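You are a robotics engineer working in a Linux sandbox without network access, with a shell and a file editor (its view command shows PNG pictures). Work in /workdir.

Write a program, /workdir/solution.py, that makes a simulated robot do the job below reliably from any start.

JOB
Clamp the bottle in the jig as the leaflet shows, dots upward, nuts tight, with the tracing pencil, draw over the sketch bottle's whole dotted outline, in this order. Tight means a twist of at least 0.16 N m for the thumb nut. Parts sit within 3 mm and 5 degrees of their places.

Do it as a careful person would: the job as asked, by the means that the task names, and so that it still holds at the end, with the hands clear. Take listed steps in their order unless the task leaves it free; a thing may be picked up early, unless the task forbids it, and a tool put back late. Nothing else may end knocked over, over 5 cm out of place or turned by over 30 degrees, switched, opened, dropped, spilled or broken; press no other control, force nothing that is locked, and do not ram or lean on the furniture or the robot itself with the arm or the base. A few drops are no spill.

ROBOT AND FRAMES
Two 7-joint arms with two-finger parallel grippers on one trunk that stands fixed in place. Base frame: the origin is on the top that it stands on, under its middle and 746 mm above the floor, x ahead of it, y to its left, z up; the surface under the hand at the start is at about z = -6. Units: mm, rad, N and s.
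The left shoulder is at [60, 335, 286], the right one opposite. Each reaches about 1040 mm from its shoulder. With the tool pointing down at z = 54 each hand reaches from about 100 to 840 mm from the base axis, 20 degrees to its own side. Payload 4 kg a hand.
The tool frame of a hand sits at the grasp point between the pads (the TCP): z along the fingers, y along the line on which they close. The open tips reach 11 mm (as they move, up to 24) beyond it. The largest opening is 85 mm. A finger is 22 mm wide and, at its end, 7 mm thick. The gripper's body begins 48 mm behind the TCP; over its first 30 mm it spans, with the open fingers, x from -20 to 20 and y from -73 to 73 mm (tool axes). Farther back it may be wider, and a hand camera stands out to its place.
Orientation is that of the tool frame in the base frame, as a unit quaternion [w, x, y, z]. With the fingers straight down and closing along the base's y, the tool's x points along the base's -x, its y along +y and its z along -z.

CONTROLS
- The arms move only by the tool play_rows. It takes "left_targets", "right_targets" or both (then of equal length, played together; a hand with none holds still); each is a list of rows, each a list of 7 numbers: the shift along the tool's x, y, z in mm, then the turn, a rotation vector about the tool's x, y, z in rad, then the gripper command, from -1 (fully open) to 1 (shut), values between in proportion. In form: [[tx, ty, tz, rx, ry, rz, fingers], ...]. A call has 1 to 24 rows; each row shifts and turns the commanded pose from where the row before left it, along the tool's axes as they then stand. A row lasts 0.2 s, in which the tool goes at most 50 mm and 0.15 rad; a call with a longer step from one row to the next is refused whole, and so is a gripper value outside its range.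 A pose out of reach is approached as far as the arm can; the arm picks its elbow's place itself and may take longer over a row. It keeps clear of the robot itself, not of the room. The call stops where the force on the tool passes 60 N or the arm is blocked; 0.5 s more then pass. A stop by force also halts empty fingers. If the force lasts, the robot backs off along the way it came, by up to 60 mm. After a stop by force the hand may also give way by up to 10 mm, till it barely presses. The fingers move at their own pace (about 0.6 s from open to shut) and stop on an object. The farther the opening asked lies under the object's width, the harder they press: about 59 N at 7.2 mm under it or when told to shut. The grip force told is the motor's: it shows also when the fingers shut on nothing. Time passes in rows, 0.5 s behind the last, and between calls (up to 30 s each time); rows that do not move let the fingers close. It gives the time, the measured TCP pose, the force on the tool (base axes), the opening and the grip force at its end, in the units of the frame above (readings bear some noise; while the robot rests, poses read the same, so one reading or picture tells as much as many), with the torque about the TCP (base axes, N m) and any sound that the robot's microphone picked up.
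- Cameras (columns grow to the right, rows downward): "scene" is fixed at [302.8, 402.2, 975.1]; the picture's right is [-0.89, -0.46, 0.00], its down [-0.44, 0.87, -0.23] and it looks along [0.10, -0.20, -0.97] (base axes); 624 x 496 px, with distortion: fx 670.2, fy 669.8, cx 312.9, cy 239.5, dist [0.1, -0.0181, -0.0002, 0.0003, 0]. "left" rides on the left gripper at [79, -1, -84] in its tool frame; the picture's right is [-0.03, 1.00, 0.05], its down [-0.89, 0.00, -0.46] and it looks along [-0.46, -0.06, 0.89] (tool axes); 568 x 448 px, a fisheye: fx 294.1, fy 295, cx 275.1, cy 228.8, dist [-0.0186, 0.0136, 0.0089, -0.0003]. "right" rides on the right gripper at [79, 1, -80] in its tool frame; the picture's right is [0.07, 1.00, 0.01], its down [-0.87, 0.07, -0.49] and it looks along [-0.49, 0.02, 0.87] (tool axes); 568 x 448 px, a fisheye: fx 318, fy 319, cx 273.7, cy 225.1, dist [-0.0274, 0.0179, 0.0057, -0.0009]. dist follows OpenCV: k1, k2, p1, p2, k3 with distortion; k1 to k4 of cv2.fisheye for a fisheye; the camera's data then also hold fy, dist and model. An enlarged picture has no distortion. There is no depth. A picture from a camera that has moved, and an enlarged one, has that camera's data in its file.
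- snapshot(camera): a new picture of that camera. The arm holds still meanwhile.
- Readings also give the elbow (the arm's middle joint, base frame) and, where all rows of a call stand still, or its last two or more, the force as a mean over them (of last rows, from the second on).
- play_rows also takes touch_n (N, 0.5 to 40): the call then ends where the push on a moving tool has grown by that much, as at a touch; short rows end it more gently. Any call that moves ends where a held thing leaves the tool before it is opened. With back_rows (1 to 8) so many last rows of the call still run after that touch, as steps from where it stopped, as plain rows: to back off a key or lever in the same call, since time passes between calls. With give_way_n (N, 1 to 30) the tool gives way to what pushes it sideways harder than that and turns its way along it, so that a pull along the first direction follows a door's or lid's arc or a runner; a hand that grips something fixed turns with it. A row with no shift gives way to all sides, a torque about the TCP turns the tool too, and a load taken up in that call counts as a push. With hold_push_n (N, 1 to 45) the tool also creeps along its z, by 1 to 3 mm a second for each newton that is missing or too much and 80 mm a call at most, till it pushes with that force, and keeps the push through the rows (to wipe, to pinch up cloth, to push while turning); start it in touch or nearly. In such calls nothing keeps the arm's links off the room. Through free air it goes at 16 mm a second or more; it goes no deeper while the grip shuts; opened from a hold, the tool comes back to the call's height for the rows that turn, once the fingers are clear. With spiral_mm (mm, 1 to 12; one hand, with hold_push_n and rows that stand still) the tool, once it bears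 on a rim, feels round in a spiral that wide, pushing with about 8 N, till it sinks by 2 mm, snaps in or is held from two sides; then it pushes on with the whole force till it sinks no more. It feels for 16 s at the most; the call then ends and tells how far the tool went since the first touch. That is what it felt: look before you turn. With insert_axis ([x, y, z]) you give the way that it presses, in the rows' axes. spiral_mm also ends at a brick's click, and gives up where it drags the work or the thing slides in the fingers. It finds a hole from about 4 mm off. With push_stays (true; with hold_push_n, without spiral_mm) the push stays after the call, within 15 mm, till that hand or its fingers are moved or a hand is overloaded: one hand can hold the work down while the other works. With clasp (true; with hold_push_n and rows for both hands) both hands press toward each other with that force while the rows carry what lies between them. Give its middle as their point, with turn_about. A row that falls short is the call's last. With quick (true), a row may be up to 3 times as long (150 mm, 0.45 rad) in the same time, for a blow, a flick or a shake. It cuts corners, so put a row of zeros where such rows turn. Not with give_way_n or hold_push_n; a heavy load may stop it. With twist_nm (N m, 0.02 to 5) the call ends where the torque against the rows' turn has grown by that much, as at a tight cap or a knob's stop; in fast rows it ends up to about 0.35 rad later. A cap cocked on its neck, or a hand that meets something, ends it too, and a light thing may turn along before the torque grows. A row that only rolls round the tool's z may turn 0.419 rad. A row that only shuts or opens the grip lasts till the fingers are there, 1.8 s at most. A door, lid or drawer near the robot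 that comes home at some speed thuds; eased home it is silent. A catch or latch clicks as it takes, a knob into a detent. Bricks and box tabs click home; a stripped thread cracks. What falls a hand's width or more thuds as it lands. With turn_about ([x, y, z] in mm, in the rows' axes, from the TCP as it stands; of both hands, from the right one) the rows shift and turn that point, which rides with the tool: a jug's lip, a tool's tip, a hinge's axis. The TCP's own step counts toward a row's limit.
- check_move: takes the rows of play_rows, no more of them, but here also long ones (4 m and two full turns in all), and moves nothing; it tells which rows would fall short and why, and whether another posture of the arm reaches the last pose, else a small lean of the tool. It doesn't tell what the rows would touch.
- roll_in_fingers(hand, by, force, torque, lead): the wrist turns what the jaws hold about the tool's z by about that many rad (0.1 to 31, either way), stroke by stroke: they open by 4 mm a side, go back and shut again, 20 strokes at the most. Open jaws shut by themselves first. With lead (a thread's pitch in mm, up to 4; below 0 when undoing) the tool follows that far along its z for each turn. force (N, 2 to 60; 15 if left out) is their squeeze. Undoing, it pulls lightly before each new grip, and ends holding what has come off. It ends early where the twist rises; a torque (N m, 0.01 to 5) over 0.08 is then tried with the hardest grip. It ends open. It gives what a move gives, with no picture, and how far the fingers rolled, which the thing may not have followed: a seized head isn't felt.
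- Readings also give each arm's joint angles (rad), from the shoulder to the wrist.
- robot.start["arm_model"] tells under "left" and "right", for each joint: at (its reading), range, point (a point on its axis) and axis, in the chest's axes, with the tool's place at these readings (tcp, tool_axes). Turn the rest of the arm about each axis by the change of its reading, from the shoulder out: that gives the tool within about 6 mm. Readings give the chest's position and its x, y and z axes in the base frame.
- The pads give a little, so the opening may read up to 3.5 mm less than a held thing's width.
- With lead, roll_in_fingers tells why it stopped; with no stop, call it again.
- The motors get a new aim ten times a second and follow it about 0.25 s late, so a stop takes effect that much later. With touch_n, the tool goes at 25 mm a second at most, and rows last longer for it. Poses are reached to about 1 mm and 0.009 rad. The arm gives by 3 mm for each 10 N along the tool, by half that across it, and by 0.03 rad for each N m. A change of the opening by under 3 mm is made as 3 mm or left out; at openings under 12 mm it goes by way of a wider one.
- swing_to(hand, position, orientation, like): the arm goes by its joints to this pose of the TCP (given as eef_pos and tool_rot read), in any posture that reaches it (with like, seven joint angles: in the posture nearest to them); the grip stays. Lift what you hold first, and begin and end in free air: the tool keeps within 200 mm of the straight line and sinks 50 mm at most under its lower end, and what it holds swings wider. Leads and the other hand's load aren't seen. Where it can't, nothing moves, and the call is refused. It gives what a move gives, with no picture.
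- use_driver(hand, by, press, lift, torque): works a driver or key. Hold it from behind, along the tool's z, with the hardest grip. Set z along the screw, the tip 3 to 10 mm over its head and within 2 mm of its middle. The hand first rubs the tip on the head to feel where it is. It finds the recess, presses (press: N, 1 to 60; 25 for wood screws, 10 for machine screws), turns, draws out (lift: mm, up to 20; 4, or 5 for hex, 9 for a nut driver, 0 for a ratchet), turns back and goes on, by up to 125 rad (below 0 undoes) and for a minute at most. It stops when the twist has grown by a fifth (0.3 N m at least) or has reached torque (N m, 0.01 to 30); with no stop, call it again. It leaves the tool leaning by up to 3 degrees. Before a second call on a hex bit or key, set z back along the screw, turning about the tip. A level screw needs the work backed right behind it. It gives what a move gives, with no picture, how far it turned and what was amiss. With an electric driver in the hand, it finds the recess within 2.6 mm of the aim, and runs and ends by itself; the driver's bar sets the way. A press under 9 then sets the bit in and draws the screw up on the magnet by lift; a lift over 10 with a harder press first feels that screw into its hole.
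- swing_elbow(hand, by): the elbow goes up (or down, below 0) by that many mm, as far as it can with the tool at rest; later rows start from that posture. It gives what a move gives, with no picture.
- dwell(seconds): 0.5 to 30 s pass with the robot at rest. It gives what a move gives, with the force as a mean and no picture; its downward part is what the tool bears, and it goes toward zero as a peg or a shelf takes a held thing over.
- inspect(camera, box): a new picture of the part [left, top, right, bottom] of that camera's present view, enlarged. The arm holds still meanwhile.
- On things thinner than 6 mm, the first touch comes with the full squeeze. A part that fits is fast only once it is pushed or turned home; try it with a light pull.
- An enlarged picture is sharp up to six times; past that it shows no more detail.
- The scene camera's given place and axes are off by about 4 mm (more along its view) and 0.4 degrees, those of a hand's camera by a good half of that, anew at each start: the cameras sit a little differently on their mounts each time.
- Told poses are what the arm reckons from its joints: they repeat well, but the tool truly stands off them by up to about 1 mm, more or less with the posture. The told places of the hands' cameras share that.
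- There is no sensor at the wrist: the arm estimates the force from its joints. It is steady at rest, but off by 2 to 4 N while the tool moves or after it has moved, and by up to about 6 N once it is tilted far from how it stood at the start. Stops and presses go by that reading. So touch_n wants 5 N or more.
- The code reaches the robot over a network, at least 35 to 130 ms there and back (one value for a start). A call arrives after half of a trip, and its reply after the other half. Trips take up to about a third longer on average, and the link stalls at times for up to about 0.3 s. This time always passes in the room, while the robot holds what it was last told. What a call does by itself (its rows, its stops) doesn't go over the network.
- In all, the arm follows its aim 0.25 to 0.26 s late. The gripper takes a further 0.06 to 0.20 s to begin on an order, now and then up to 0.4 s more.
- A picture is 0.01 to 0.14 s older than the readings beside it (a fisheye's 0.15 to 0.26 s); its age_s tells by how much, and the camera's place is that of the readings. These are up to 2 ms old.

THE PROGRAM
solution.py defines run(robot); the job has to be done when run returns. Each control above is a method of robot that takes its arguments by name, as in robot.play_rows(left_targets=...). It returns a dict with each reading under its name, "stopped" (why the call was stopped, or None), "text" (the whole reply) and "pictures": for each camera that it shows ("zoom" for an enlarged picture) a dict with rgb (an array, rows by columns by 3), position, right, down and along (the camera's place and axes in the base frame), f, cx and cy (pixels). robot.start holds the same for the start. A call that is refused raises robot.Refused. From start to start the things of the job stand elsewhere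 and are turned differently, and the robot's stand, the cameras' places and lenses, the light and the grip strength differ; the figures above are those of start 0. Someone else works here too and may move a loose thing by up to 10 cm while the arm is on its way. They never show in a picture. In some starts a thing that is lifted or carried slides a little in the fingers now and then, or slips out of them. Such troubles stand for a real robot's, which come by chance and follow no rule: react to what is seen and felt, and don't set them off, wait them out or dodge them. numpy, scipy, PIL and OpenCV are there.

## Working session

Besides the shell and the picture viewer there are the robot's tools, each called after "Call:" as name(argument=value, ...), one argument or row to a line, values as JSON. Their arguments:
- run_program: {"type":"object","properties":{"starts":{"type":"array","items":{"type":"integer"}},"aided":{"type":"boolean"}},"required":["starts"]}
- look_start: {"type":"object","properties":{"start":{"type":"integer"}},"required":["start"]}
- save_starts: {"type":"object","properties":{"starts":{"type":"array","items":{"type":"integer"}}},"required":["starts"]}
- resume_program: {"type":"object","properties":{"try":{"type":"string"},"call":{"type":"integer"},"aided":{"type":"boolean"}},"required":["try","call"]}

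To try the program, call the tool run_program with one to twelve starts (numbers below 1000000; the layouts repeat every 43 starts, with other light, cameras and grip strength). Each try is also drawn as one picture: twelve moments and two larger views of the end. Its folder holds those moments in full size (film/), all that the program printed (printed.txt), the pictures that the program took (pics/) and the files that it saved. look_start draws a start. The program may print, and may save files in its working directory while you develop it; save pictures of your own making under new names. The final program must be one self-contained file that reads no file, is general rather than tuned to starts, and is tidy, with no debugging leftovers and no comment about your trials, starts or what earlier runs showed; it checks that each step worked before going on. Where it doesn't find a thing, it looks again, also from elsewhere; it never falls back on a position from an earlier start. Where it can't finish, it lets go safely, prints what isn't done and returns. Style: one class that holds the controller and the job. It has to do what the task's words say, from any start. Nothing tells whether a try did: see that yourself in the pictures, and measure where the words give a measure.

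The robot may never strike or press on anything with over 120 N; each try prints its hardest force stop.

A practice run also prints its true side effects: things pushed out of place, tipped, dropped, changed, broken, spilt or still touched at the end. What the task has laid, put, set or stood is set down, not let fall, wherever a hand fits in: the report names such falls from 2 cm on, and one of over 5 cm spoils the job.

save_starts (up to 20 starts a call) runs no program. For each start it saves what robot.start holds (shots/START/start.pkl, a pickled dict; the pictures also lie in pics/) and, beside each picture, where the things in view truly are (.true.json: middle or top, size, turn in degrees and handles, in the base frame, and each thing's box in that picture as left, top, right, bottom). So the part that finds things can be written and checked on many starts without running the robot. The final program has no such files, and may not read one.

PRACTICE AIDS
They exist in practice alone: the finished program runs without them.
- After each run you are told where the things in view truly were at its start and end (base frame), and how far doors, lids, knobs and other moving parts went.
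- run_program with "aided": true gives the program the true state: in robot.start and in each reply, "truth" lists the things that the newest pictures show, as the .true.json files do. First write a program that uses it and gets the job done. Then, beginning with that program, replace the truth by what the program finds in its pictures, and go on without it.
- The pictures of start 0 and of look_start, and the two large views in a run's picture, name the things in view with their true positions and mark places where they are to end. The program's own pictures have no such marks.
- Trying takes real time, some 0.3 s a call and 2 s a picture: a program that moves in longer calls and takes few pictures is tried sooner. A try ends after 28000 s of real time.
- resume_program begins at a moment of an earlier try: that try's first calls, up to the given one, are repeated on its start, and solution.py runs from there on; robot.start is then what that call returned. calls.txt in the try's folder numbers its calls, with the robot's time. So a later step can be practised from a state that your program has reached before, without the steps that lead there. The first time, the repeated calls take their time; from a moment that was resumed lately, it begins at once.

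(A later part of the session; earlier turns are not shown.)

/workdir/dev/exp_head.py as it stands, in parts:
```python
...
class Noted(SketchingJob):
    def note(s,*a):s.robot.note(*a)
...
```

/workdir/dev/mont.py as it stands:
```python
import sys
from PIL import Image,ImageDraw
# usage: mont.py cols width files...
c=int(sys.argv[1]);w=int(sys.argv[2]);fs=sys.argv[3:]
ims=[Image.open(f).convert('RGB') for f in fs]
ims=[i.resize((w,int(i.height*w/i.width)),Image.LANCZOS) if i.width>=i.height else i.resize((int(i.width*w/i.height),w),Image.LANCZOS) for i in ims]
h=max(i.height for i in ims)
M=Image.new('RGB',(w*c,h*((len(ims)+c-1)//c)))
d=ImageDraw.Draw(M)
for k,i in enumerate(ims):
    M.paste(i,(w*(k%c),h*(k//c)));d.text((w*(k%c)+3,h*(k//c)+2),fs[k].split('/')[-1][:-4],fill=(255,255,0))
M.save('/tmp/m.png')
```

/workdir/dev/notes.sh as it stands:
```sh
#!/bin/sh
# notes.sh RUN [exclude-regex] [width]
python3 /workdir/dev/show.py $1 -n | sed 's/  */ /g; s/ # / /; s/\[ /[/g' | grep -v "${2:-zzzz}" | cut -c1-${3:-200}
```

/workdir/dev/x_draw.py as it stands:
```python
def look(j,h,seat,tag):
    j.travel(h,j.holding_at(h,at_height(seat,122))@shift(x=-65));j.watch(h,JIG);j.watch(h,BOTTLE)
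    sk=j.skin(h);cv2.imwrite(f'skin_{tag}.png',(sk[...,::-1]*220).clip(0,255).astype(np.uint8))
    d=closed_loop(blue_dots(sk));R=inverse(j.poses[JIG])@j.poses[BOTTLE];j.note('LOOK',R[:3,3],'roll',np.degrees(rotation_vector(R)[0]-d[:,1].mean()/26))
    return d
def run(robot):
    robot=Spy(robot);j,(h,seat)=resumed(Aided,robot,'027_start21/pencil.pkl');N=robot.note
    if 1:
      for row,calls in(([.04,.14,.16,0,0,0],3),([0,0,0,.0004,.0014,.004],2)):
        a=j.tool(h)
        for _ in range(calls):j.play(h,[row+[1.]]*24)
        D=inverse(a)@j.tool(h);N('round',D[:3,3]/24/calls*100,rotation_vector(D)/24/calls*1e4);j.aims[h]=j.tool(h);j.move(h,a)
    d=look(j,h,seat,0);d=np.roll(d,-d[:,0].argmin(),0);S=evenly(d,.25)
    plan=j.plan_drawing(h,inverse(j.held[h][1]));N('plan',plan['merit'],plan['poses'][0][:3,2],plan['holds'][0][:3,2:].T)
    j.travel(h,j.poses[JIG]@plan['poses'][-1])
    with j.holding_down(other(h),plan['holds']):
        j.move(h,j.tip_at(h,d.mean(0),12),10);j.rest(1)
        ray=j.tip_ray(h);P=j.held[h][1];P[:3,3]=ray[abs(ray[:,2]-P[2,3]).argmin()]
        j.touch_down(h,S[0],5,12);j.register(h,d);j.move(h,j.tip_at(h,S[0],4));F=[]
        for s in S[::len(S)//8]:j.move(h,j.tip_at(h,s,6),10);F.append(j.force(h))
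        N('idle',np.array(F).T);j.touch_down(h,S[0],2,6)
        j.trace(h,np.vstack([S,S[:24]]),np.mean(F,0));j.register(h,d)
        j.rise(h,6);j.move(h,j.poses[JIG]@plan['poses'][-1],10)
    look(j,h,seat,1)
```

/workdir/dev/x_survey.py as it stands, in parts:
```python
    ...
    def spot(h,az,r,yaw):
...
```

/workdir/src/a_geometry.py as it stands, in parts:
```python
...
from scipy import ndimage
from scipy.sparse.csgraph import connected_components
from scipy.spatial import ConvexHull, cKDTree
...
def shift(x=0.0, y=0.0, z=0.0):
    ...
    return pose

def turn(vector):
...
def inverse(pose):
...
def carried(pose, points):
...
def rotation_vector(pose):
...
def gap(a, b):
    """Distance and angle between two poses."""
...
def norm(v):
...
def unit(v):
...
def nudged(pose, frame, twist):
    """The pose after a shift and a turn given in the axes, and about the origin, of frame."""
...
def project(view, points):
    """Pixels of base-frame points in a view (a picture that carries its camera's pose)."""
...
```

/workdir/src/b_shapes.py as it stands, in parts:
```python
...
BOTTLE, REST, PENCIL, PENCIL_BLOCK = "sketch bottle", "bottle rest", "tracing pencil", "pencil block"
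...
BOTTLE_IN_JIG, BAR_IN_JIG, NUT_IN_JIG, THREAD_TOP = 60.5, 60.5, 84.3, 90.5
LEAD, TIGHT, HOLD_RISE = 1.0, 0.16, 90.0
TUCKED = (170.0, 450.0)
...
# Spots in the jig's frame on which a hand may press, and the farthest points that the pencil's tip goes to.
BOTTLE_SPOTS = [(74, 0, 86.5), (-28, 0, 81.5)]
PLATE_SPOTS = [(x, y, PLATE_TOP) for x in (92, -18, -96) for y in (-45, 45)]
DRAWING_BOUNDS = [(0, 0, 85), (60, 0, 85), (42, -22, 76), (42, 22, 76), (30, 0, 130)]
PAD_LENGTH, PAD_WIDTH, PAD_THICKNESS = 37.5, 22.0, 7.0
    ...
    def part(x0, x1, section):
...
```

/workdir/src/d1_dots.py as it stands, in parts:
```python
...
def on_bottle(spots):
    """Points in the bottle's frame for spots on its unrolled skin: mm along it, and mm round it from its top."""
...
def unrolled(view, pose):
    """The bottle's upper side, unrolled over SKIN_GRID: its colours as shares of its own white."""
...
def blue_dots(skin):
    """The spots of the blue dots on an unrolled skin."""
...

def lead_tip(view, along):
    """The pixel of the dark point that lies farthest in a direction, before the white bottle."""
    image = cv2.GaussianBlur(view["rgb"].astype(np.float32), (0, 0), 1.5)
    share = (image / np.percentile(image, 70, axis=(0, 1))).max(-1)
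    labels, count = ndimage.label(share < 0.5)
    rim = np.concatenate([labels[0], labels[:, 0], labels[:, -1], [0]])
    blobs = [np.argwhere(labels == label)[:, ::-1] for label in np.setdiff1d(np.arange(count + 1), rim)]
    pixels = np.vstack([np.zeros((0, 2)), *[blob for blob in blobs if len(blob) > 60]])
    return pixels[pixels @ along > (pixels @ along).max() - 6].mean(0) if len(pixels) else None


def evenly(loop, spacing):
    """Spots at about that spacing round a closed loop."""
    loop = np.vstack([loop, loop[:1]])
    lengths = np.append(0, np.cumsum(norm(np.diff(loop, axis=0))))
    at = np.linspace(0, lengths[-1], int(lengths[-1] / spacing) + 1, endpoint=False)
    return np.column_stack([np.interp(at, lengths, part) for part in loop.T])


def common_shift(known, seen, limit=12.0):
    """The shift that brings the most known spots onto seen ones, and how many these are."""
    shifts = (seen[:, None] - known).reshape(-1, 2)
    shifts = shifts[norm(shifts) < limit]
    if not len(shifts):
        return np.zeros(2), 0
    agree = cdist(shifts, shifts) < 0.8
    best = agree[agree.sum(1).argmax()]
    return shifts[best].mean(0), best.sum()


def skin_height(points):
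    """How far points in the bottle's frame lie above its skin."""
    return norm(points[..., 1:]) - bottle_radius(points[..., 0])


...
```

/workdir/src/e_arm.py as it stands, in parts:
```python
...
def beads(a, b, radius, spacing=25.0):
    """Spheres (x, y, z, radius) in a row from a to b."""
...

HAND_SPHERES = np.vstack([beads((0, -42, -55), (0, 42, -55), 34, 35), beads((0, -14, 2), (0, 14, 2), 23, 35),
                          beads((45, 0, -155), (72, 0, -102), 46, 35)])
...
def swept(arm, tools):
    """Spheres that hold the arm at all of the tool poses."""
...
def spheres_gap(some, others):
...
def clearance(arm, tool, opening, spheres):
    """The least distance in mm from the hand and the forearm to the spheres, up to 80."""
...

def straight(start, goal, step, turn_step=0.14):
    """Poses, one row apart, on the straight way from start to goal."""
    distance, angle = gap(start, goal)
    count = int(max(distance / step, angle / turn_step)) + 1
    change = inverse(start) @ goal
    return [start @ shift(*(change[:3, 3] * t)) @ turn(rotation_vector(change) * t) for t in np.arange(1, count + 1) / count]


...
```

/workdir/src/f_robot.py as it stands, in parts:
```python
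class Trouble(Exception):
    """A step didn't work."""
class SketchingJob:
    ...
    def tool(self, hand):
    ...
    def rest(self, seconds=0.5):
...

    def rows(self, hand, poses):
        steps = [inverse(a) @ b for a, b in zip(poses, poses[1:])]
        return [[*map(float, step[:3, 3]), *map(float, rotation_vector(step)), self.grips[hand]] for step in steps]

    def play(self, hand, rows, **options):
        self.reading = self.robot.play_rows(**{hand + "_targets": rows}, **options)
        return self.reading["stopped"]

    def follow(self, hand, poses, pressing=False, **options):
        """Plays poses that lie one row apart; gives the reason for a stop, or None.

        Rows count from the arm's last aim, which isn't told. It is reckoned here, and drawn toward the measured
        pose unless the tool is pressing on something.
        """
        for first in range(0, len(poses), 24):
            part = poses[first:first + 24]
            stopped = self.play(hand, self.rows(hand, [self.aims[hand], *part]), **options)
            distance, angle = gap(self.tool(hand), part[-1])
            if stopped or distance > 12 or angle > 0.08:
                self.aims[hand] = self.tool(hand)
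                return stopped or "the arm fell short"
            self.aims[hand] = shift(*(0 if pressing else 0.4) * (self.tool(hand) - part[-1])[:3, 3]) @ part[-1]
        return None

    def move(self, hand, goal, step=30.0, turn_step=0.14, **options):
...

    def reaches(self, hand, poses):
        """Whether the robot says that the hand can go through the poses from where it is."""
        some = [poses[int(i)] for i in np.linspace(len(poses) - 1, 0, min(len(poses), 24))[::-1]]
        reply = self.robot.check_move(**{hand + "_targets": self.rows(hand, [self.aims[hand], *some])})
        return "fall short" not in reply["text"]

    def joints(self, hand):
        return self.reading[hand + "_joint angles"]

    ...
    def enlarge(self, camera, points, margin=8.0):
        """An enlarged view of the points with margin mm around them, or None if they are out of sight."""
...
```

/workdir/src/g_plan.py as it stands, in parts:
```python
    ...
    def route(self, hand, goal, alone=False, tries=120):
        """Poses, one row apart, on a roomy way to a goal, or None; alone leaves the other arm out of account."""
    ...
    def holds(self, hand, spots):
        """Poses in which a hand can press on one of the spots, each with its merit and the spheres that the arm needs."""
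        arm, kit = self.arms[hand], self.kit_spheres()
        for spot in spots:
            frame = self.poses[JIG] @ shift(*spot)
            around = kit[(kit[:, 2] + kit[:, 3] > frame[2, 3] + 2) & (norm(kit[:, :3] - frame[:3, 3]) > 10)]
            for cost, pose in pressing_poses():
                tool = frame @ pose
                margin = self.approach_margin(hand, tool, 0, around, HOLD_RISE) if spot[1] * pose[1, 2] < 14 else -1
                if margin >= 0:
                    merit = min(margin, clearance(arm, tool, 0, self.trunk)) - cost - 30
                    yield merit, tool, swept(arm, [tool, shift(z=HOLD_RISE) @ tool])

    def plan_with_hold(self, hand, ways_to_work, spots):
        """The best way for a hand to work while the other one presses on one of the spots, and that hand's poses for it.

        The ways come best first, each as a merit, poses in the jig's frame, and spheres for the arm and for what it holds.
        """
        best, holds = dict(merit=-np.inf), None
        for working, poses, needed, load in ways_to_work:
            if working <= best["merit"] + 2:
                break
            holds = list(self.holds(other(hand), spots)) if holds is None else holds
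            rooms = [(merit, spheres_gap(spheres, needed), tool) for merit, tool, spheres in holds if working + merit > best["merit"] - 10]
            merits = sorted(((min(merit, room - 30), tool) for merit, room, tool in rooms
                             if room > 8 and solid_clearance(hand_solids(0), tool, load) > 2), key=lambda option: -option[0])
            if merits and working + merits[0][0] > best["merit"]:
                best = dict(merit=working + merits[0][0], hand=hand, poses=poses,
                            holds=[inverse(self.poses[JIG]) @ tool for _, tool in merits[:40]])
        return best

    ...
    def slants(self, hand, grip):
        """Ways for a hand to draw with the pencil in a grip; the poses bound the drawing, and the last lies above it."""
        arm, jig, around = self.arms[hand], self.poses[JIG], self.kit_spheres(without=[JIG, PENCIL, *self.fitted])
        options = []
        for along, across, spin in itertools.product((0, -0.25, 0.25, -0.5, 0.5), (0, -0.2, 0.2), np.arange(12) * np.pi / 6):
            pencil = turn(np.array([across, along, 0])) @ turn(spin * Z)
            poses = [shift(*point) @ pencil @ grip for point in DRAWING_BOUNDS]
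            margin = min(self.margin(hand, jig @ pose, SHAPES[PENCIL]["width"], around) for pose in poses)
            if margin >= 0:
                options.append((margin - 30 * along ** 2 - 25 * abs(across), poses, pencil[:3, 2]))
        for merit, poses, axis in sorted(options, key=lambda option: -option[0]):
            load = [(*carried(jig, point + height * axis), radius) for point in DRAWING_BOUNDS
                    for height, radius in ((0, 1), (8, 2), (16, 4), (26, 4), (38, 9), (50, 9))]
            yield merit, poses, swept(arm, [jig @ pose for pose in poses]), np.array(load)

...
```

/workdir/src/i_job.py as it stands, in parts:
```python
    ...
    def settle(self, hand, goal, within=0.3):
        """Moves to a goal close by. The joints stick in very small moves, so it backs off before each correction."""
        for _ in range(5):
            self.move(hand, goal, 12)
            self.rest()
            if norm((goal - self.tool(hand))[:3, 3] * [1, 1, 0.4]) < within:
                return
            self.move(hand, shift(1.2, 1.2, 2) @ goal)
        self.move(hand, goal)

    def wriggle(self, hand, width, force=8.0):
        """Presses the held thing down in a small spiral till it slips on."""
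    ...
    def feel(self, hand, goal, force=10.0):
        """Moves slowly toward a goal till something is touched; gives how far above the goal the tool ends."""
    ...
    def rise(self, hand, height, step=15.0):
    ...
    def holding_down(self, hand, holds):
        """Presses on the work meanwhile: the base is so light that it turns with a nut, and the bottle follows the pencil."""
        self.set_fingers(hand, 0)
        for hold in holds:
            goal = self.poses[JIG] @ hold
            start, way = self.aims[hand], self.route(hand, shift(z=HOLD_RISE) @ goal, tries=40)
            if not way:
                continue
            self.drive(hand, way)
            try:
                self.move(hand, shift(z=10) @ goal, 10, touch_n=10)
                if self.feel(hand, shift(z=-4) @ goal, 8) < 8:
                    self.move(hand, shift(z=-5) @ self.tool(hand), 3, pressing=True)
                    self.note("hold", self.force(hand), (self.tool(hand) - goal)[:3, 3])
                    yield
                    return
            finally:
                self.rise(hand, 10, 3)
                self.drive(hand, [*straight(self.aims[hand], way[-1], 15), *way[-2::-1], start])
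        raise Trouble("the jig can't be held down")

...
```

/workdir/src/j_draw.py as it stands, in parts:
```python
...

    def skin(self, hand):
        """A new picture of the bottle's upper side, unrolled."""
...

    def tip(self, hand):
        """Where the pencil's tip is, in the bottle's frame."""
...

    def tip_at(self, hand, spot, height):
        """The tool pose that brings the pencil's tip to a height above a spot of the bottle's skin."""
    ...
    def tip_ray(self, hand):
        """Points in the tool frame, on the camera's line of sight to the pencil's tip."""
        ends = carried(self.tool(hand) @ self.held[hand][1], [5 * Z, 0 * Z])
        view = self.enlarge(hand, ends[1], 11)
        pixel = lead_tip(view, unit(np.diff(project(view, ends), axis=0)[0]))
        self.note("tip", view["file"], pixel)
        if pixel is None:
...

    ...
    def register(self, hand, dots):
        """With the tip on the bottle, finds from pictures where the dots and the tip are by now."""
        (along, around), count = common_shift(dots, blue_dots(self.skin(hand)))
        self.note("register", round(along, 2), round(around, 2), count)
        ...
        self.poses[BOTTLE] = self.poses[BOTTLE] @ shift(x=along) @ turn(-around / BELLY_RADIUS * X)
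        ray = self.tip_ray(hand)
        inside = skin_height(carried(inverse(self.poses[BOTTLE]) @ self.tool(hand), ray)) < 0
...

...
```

View /tmp/m.png

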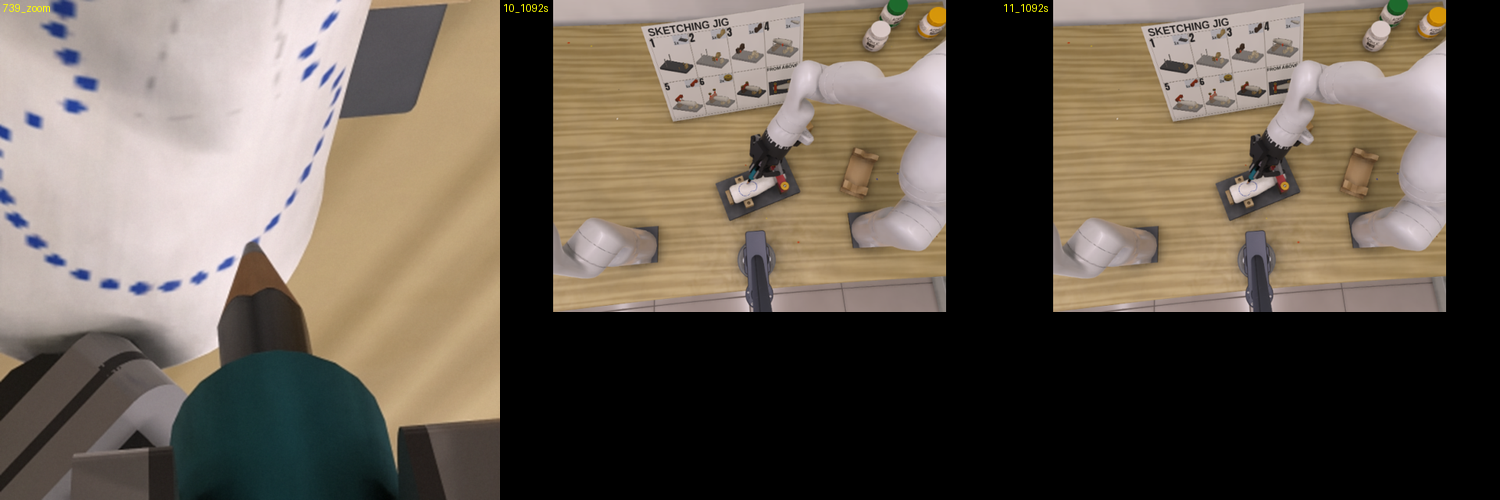

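```bash
cd /workdir && python3 - <<'E'
def edit(p,*pairs):
    s=open(p).read()
    for a,b in pairs:
        assert a in s,(p,a);s=s.replace(a,b,1)
    open(p,'w').write(s)
def between(p,a,b,new):
    s=open(p).read();i=s.index(a);k=s.index(b,i+1) if b else len(s);open(p,'w').write(s[:i]+new+s[k:])
import inspect
open('dev/ed.py','w').write('''def edit(p,*pairs):
    p='/workdir/'+p;s=open(p).read()
    for a,b in pairs:
        assert a in s,(p,a);s=s.replace(a,b,1)
    open(p,'w').write(s)
def between(p,a,b,new):
    p='/workdir/'+p;s=open(p).read();i=s.index(a);k=s.index(b,i+1) if b else len(s);open(p,'w').write(s[:i]+new+s[k:])
''')
between('src/f_robot.py','    def rows(self','    def play(','''    def rows(self, hand, poses):
        """Rows that lead from the hand's aim through the poses, in the tenths of a mm that the robot takes, and their end."""
        rows, end = [], self.aims[hand]
        for pose in poses:
            step = inverse(end) @ pose
            rows.append([*step[:3, 3].round(1).tolist(), *rotation_vector(step).round(4).tolist(), self.grips[hand]])
            end = end @ shift(*rows[-1][:3]) @ turn(rows[-1][3:6])
        return rows, end

''')
edit('src/f_robot.py',('''            part = poses[first:first + 24]
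            stopped = self.play(hand, self.rows(hand, [self.aims[hand], *part]), **options)
            distance, angle = gap(self.tool(hand), part[-1])
''','''            rows, end = self.rows(hand, poses[first:first + 24])
            stopped = self.play(hand, rows, **options)
            distance, angle = gap(self.tool(hand), end)
'''),("shift(*(0 if pressing else 0.4) * (self.tool(hand) - part[-1])[:3, 3]) @ part[-1]","shift(*(0 if pressing else 0.35) * (self.tool(hand) - end)[:3, 3]) @ end"))
between('src/f_robot.py','    def reaches(','    def joints(','')
between('src/d1_dots.py','def lead_tip(','def evenly','''def lead_tip(view, pencil):
    """The pixel of the farthest dark point along a pencil before the white bottle, near its expected tip; or None."""
    behind, tip = project(view, carried(pencil, [5 * Z, 0 * Z]))
    per_mm = view["f"] / gap(view["pose"], pencil)[0]
    image = cv2.GaussianBlur(view["rgb"].astype(np.float32), (0, 0), 0.12 * per_mm) + 5
    share = image / cv2.morphologyEx(image, cv2.MORPH_CLOSE, np.ones((int(5 * per_mm),) * 2))
    dark = (share.max(-1) < 0.6) & (share[..., 2] < 1.6 * share[..., 0])
    pixels = np.argwhere(ndimage.binary_opening(dark, iterations=int(0.3 * per_mm)))[:, ::-1]
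    pixels = pixels[norm(pixels - tip) < 8 * per_mm]
    ahead = pixels @ unit(tip - behind)
    return pixels[ahead > ahead.max() - 0.5 * per_mm].mean(0) if len(pixels) else None


''')
between('src/d1_dots.py','def common_shift','def skin_height','''def follow_dots(view, pose, dots):
    """The bottle's pose, close to the given one, that puts its known dots where a view shows them; or None."""
    per_mm = view["f"] / gap(view["pose"], pose)[0]

    def places(spots, twist=np.zeros(6)):
        return project(view, carried(nudged(pose, pose, twist), on_bottle(spots))) / per_mm

    seen = places(blue_dots(unrolled(view, pose)))
    shifts = seen[:, None] - places(dots)
    pairs = np.argwhere(norm(shifts) < 12)
    agree = cdist(*[shifts[tuple(pairs.T)]] * 2) < 0.9
    if agree.sum(1).max(initial=0) < 12:
        return None
    which, known = pairs[agree[agree.sum(1).argmax()]].T
    slack = np.array([3, 3, 3, 0.05, 0.02, 0.02])
    fit = least_squares(lambda t: np.append((places(dots[known], t * slack) - seen[which]) / 0.2, t), np.zeros(6))
    return nudged(pose, pose, fit.x * slack)


''')
edit('src/a_geometry.py',("from scipy.sparse","from scipy.optimize import least_squares\nfrom scipy.sparse"))
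between('src/j_draw.py','    def skin(self','    def tip(self','''    def dots_view(self, hand):
        corners = on_bottle(np.array(list(itertools.product((-3, 64), (-28, 0, 28)))))
        view = self.enlarge(hand, carried(self.poses[BOTTLE], corners), 5)
        if view is None:
            raise Trouble("the bottle is out of sight")
        self.note("skin", view["file"])
        return view

''')
between('src/j_draw.py','        ends = carried(self.tool','        self.note("tip"','''        pencil = self.tool(hand) @ self.held[hand][1]
        view = self.enlarge(hand, pencil[:3, 3], 11)
        pixel = lead_tip(view, pencil)
''')
between('src/j_draw.py','        (along, around), count','        ray = self.tip_ray(hand)','''        self.rest()
        pose = follow_dots(self.dots_view(hand), self.poses[BOTTLE], dots)
        if pose is None:
            raise Trouble("the dots aren't where they were")
        self.note("register", (inverse(self.poses[BOTTLE]) @ pose)[:3, 3], np.degrees(rotation_vector(inverse(self.poses[BOTTLE]) @ pose)))
        self.poses[BOTTLE] = pose
''')
between('src/g_plan.py','''                tool = frame @ pose
                margin = self.approach''','    def plan_with_hold','''                tool, margin = frame @ pose, 30 if spot[1] * pose[1, 2] < 14 else -1
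                for stop in (tool, shift(z=12) @ tool, drawn_back(tool)):
                    margin = margin if margin < 0 else min(margin, self.margin(hand, stop, 0, around))
                if margin >= 0:
                    merit = min(margin, clearance(arm, tool, 0, self.trunk)) - cost - 30
                    yield merit, tool, swept(arm, [tool, drawn_back(tool)])

''')
edit('src/g_plan.py',("((min(merit, room - 30), tool) for merit, room, tool in rooms\n                             if room > 8 and","((min(merit, 2 * room - 30), tool) for merit, room, tool in rooms\n                             if room > 0 and"),
 ("spheres_gap(spheres, needed), tool)","spheres_gap(spheres, padded), tool)"),
 ("            rooms = [(merit,","            padded = needed + np.outer((needed[:, 2] - self.table - 150).clip(0, 300) / 20, [0, 0, 0, 1])\n            rooms = [(merit,"),
 ("""                options.append((margin - 30 * along ** 2 - 25 * abs(across), poses, pencil[:3, 2]))
""","""                glance = np.arccos(unit((pencil @ grip @ self.mounts[hand])[:3, 3])[2])
                options.append((margin - 30 * along ** 2 - 25 * abs(across) - 40 * max(0, glance - 0.55), poses, pencil[:3, 2]))
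"""))
edit('src/e_arm.py',("def straight(",'''def drawn_back(tool):
    return shift(z=20) @ tool @ shift(z=-70)


def straight('''),("beads((0, -14, 2), (0, 14, 2), 23, 35)","beads((0, -10, -8), (0, 10, -8), 21, 35)"))
edit('src/i_job.py',("self.route(hand, shift(z=HOLD_RISE) @ goal, tries=40)","self.route(hand, drawn_back(goal), tries=40)"),("shift(z=10) @ goal, 10, touch_n=10","shift(z=12) @ goal, 10, touch_n=10"),("self.feel(hand, shift(z=-4) @ goal, 8) < 8","self.feel(hand, shift(z=-6) @ goal, 8) < 10"),("self.rise(hand, 10, 3)\n                self.drive","self.move(hand, shift(z=12) @ goal, 4)\n                self.drive"))
edit('src/b_shapes.py',("LEAD, TIGHT, HOLD_RISE = 1.0, 0.16, 90.0","LEAD, TIGHT = 1.0, 0.16"),("(74, 0, 86.5)","(72, 0, 86.5)"),("(30, 0, 130)","(20, 0, 115)"))
edit('dev/x_draw.py',("sk=j.skin(h)","sk=unrolled(j.dots_view(h),j.poses[BOTTLE])"),("if 1:","if 0:"),("j.move(h,j.tip_at(h,d.mean(0),12),10)","j.move(h,j.tip_at(h,d.mean(0),0)@shift(*25*unit((j.mounts[h]-j.held[h][1])[:3,3])),10)"),("abs(ray[:,2]-P[2,3])","norm((ray-P[:3,3])/[1,1,3])"))
E
dev/build.sh dev/x_draw.py
```

```text
(no output)
```

Call:
resume_program(
  try="027_start21",
  call=648,
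  aided=true,
)

```text
start 21: the program ran to its end; ended at 1173 s after 160 calls; force stops 0; side effects: none; picture: runs/034_start21/film.png
truly, at the start (base frame, mm): jig base middle [206.0, -18.0, 45.0], turned 108.0 degrees; belly chock middle [193.0, 328.0, 10.0], turned -90.0 degrees; neck chock middle [281.0, 175.0, 15.0], turned -89.0 degrees; sketch bottle middle [227.0, -328.0, 34.0], turned -115.0 degrees; clamp bar middle [331.0, -53.0, 7.0], turned -8.0 degrees; thumb nut middle [392.0, 115.0, 2.0], turned -33.0 degrees; thumb nut middle [390.0, -86.0, 2.0], turned -116.0 degrees; tracing pencil middle [392.0, -170.0, 63.0], turned 174.0 degrees; sketching leaflet middle [563.0, 39.0, 129.0], turned -84.0 degrees; pencil block middle [392.0, -170.0, 18.0], turned -64.0 degrees; acrylic tub middle [687.0, -446.0, 32.0], turned -129.0 degrees; bottle rest middle [236.0, -332.0, 12.0], turned 155.0 degrees
truly, at the end (base frame, mm): jig base middle [206.0, -18.0, 45.0], turned 108.0 degrees; belly chock middle [193.0, 24.0, 30.0], turned 108.0 degrees; neck chock middle [226.0, -80.0, 35.0], turned 108.0 degrees; sketch bottle middle [207.0, -19.0, 54.0], turned -162.0 degrees; clamp bar middle [226.0, -80.0, 67.0], turned 108.0 degrees; thumb nut middle [191.0, -91.0, 86.0], turned 151.0 degrees; thumb nut middle [262.0, -68.0, 86.0], turned 135.0 degrees; tracing pencil middle [261.0, 7.0, 171.0], turned 105.0 degrees; pencil block middle [392.0, -170.0, 18.0], turned -64.0 degrees; sketching leaflet middle [563.0, 39.0, 129.0], turned -84.0 degrees; bottle rest middle [236.0, -332.0, 12.0], turned 155.0 degrees
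```

```bash
cd /workdir/dev && R=034_start21; ./notes.sh $R "skin\|sight\|step"; ./notes.sh $R | grep step | awk '{printf "%s:%s/%s/%s/%s/%s ",$3,$5,$7,$9,$11,$13}'; rm /tmp/m.png; python3 mont.py 2 700 ../runs/$R/skin_1.png $(ls ../runs/$R/pics/*zoom.png | tail -1)
```

```text
11 LOOK [1.37 -0.32 61.09] roll -5.163814690227613
11 plan 12.044306218637587 [-0. -0.2 -0.98] [[0.34 0.59 -0.73]
 [-32.23 -7.32 106.71]]
22 hold [-2.3 1. 14.5] [0.02 0.64 -1.36]
25 tip pics/732_zoom.png [288.01 293.45]
40 touch [5.9 2.3] F [-1.7 -1.3 -1.6 -2.3 -2.1 -2. -2.3 -2.1 -2.1 -2.1 -1.8 -1.8 -1.8 -1.8 0.5] h [5.5 4.9 4.1 4.4 3.4 3.5 3.5 2.3 2.4 1. 1.2 1.2 0.2 0.4 0.1]
42 register [-0.25 -1. -0.26] [-0.11 -0.04 -0.08]
43 tip pics/751_zoom.png [287.59 290.06]
43 tip [-0.34 -0.13 71.68]
53 idle [[2.7 1.2 3.2 2.2 2.9 3.3 2.6 1.2 1.3]
 [-0.3 -1.2 1. 0.6 0.3 0.7 2.1 0.3 0.5]
 [-2.3 -1.1 -1.3 -2.5 -1.4 -0.4 -1. -1.7 -2. ]]
61 touch [5.9 2.3] F [-0.7 -0.7 -0.7 -0.9 -0.8 -0.6 -0.6 1.6] h [2. 1.6 0.6 0.7 0.7 -0.2 -0.2 -0.2]
140 register [-0.65 -0.8 0.63] [0.59 0.14 -0.14]
141 tip pics/850_zoom.png [286.98 293.15]
141 tip [-0.31 -0.21 71.04]
160 LOOK [0.06 -0.46 61.15] roll -4.7756167098103885
2:0.0/-0.2/4.0/2.6/3.2 4:0.4/0.1/5.6/1.7/2.4 16:0.3/0.0/0.7/2.5/0.9 32:0.3/-0.0/1.8/3.0/1.1 39:0.5/-0.1/3.6/2.8/1.3 46:0.4/0.0/5.1/2.0/2.3 48:0.3/0.3/3.2/2.0/1.8 60:0.2/0.3/6.5/0.9/3.2 60:0.9/0.5/0.2/1.9/1.6 76:0.0/0.5/2.1/2.2/1.1 87:0.3/0.2/4.6/1.6/1.0 96:0.4/-0.1/2.3/1.9/0.3 108:0.1/-0.1/3.6/1.7/1.0 112:0.2/0.1/3.7/1.4/1.7 116:0.3/-0.0/2.6/1.6/0.9 128:0.7/0.2/3.4/1.4/0.1 141:0.2/-0.0/2.7/1.5/0.4 148:0.2/-0.0/2.6/1.7/1.1 152:0.3/-0.1/3.2/1.6/1.6 157:0.4/-0.1/3.3/1.5/1.3 167:0.1/-0.1/3.8/1.2/1.4 175:0.1/0.1/3.6/1.0/1.8 180:0.1/0.0/2.6/1.1/0.6 195:0.3/-0.1/1.2/1.8/0.0 206:0.1/-0.1/0.3/2.7/0.3 213:0.1/-0.6/2.4/2.9/0.4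 220:0.0/-0.4/5.1/2.2/1.6 221:0.4/-0.7/4.1/1.8/2.2 226:0.3/-0.7/3.8/1.5/2.4 233:0.1/-0.9/3.2/1.4/2.4 241:0.1/-0.8/3.2/1.3/2.4 249:0.4/-1.0/3.2/1.3/1.8 261:0.3/-1.0/1.5/1.8/1.3 272:0.6/-0.8/1.1/2.5/1.3 280:0.2/-1.1/4.2/2.1/1.6 287:0.2/-1.1/3.4/1.9/1.6 295:0.3/-1.2/2.7/2.0/1.6 303:0.8/-0.7/2.4/2.2/1.0 315:0.4/-0.8/1.7/2.7/1.0 324:0.4/-0.6/1.6/3.2/1.7 328:0.4/-0.7/3.9/2.9/3.0 328:0.1/-0.7/4.1/2.5/3.3 334:0.1/-0.4/3.0/2.5/3.9 339:0.4/-0.3/4.8/1.9/2.9 353:0.4/-0.1/2.8/1.9/2.6 363:0.4/-0.1/2.2/2.2/3.0 368:0.2/0.1/2.5/2.4/3.4 374:0.1/0.2/3.1/2.4/2.2 388:0.4/-0.1/3.3/2.3/2.1 397:0.2/-0.0/3.1/2.2/3.2 399:0.7/0.0/2.0/2.6/2.9 409:0.4/0.1/3.3/2.5/2.9 417:0.1/-0.0/2.5/2.7/2.5 428:0.1/-0.1/4.3/2.2/2.2 438:0.1/-0.0/4.2/1.8/3.0 441:0.1/0.0/2.3/2.1/2.7 451:0.2/0.0/2.4/2.3/2.7 459:0.5/0.1/4.0/1.9/3.1 465:0.2/-0.0/2.6/2.1/2.6 476:0.1/-0.3/2.6/2.2/2.3 486:0.4/-0.2/3.7/2.0/2.7 492:1.1/-0.1/1.6/2.4/2.1 503:0.8/-0.3/2.3/2.7/3.2 505:0.1/-0.1/3.4/2.6/3.3 512:0.4/0.0/3.5/2.4/3.2 520:0.3/-0.1/2.6/2.6/3.2 529:0.1/0.1/2.6/2.7/3.4 536:0.3/0.1/2.4/2.9/3.4 544:0.5/-0.0/4.3/2.4/3.5 552:0.6/-0.1/4.3/2.0/4.2 556:0.4/-0.4/3.4/1.9/3.7 568:0.3/-0.3/3.7/1.6/4.3 573:0.8/-0.2/3.2/1.5/2.9 589:0.2/-0.3/4.7/0.9/3.5 594:0.4/-0.2/3.8/0.6/4.2 598:0.5/0.2/3.9/0.5/4.9 603:0.7/-0.1/1.1/1.2/3.1 
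```

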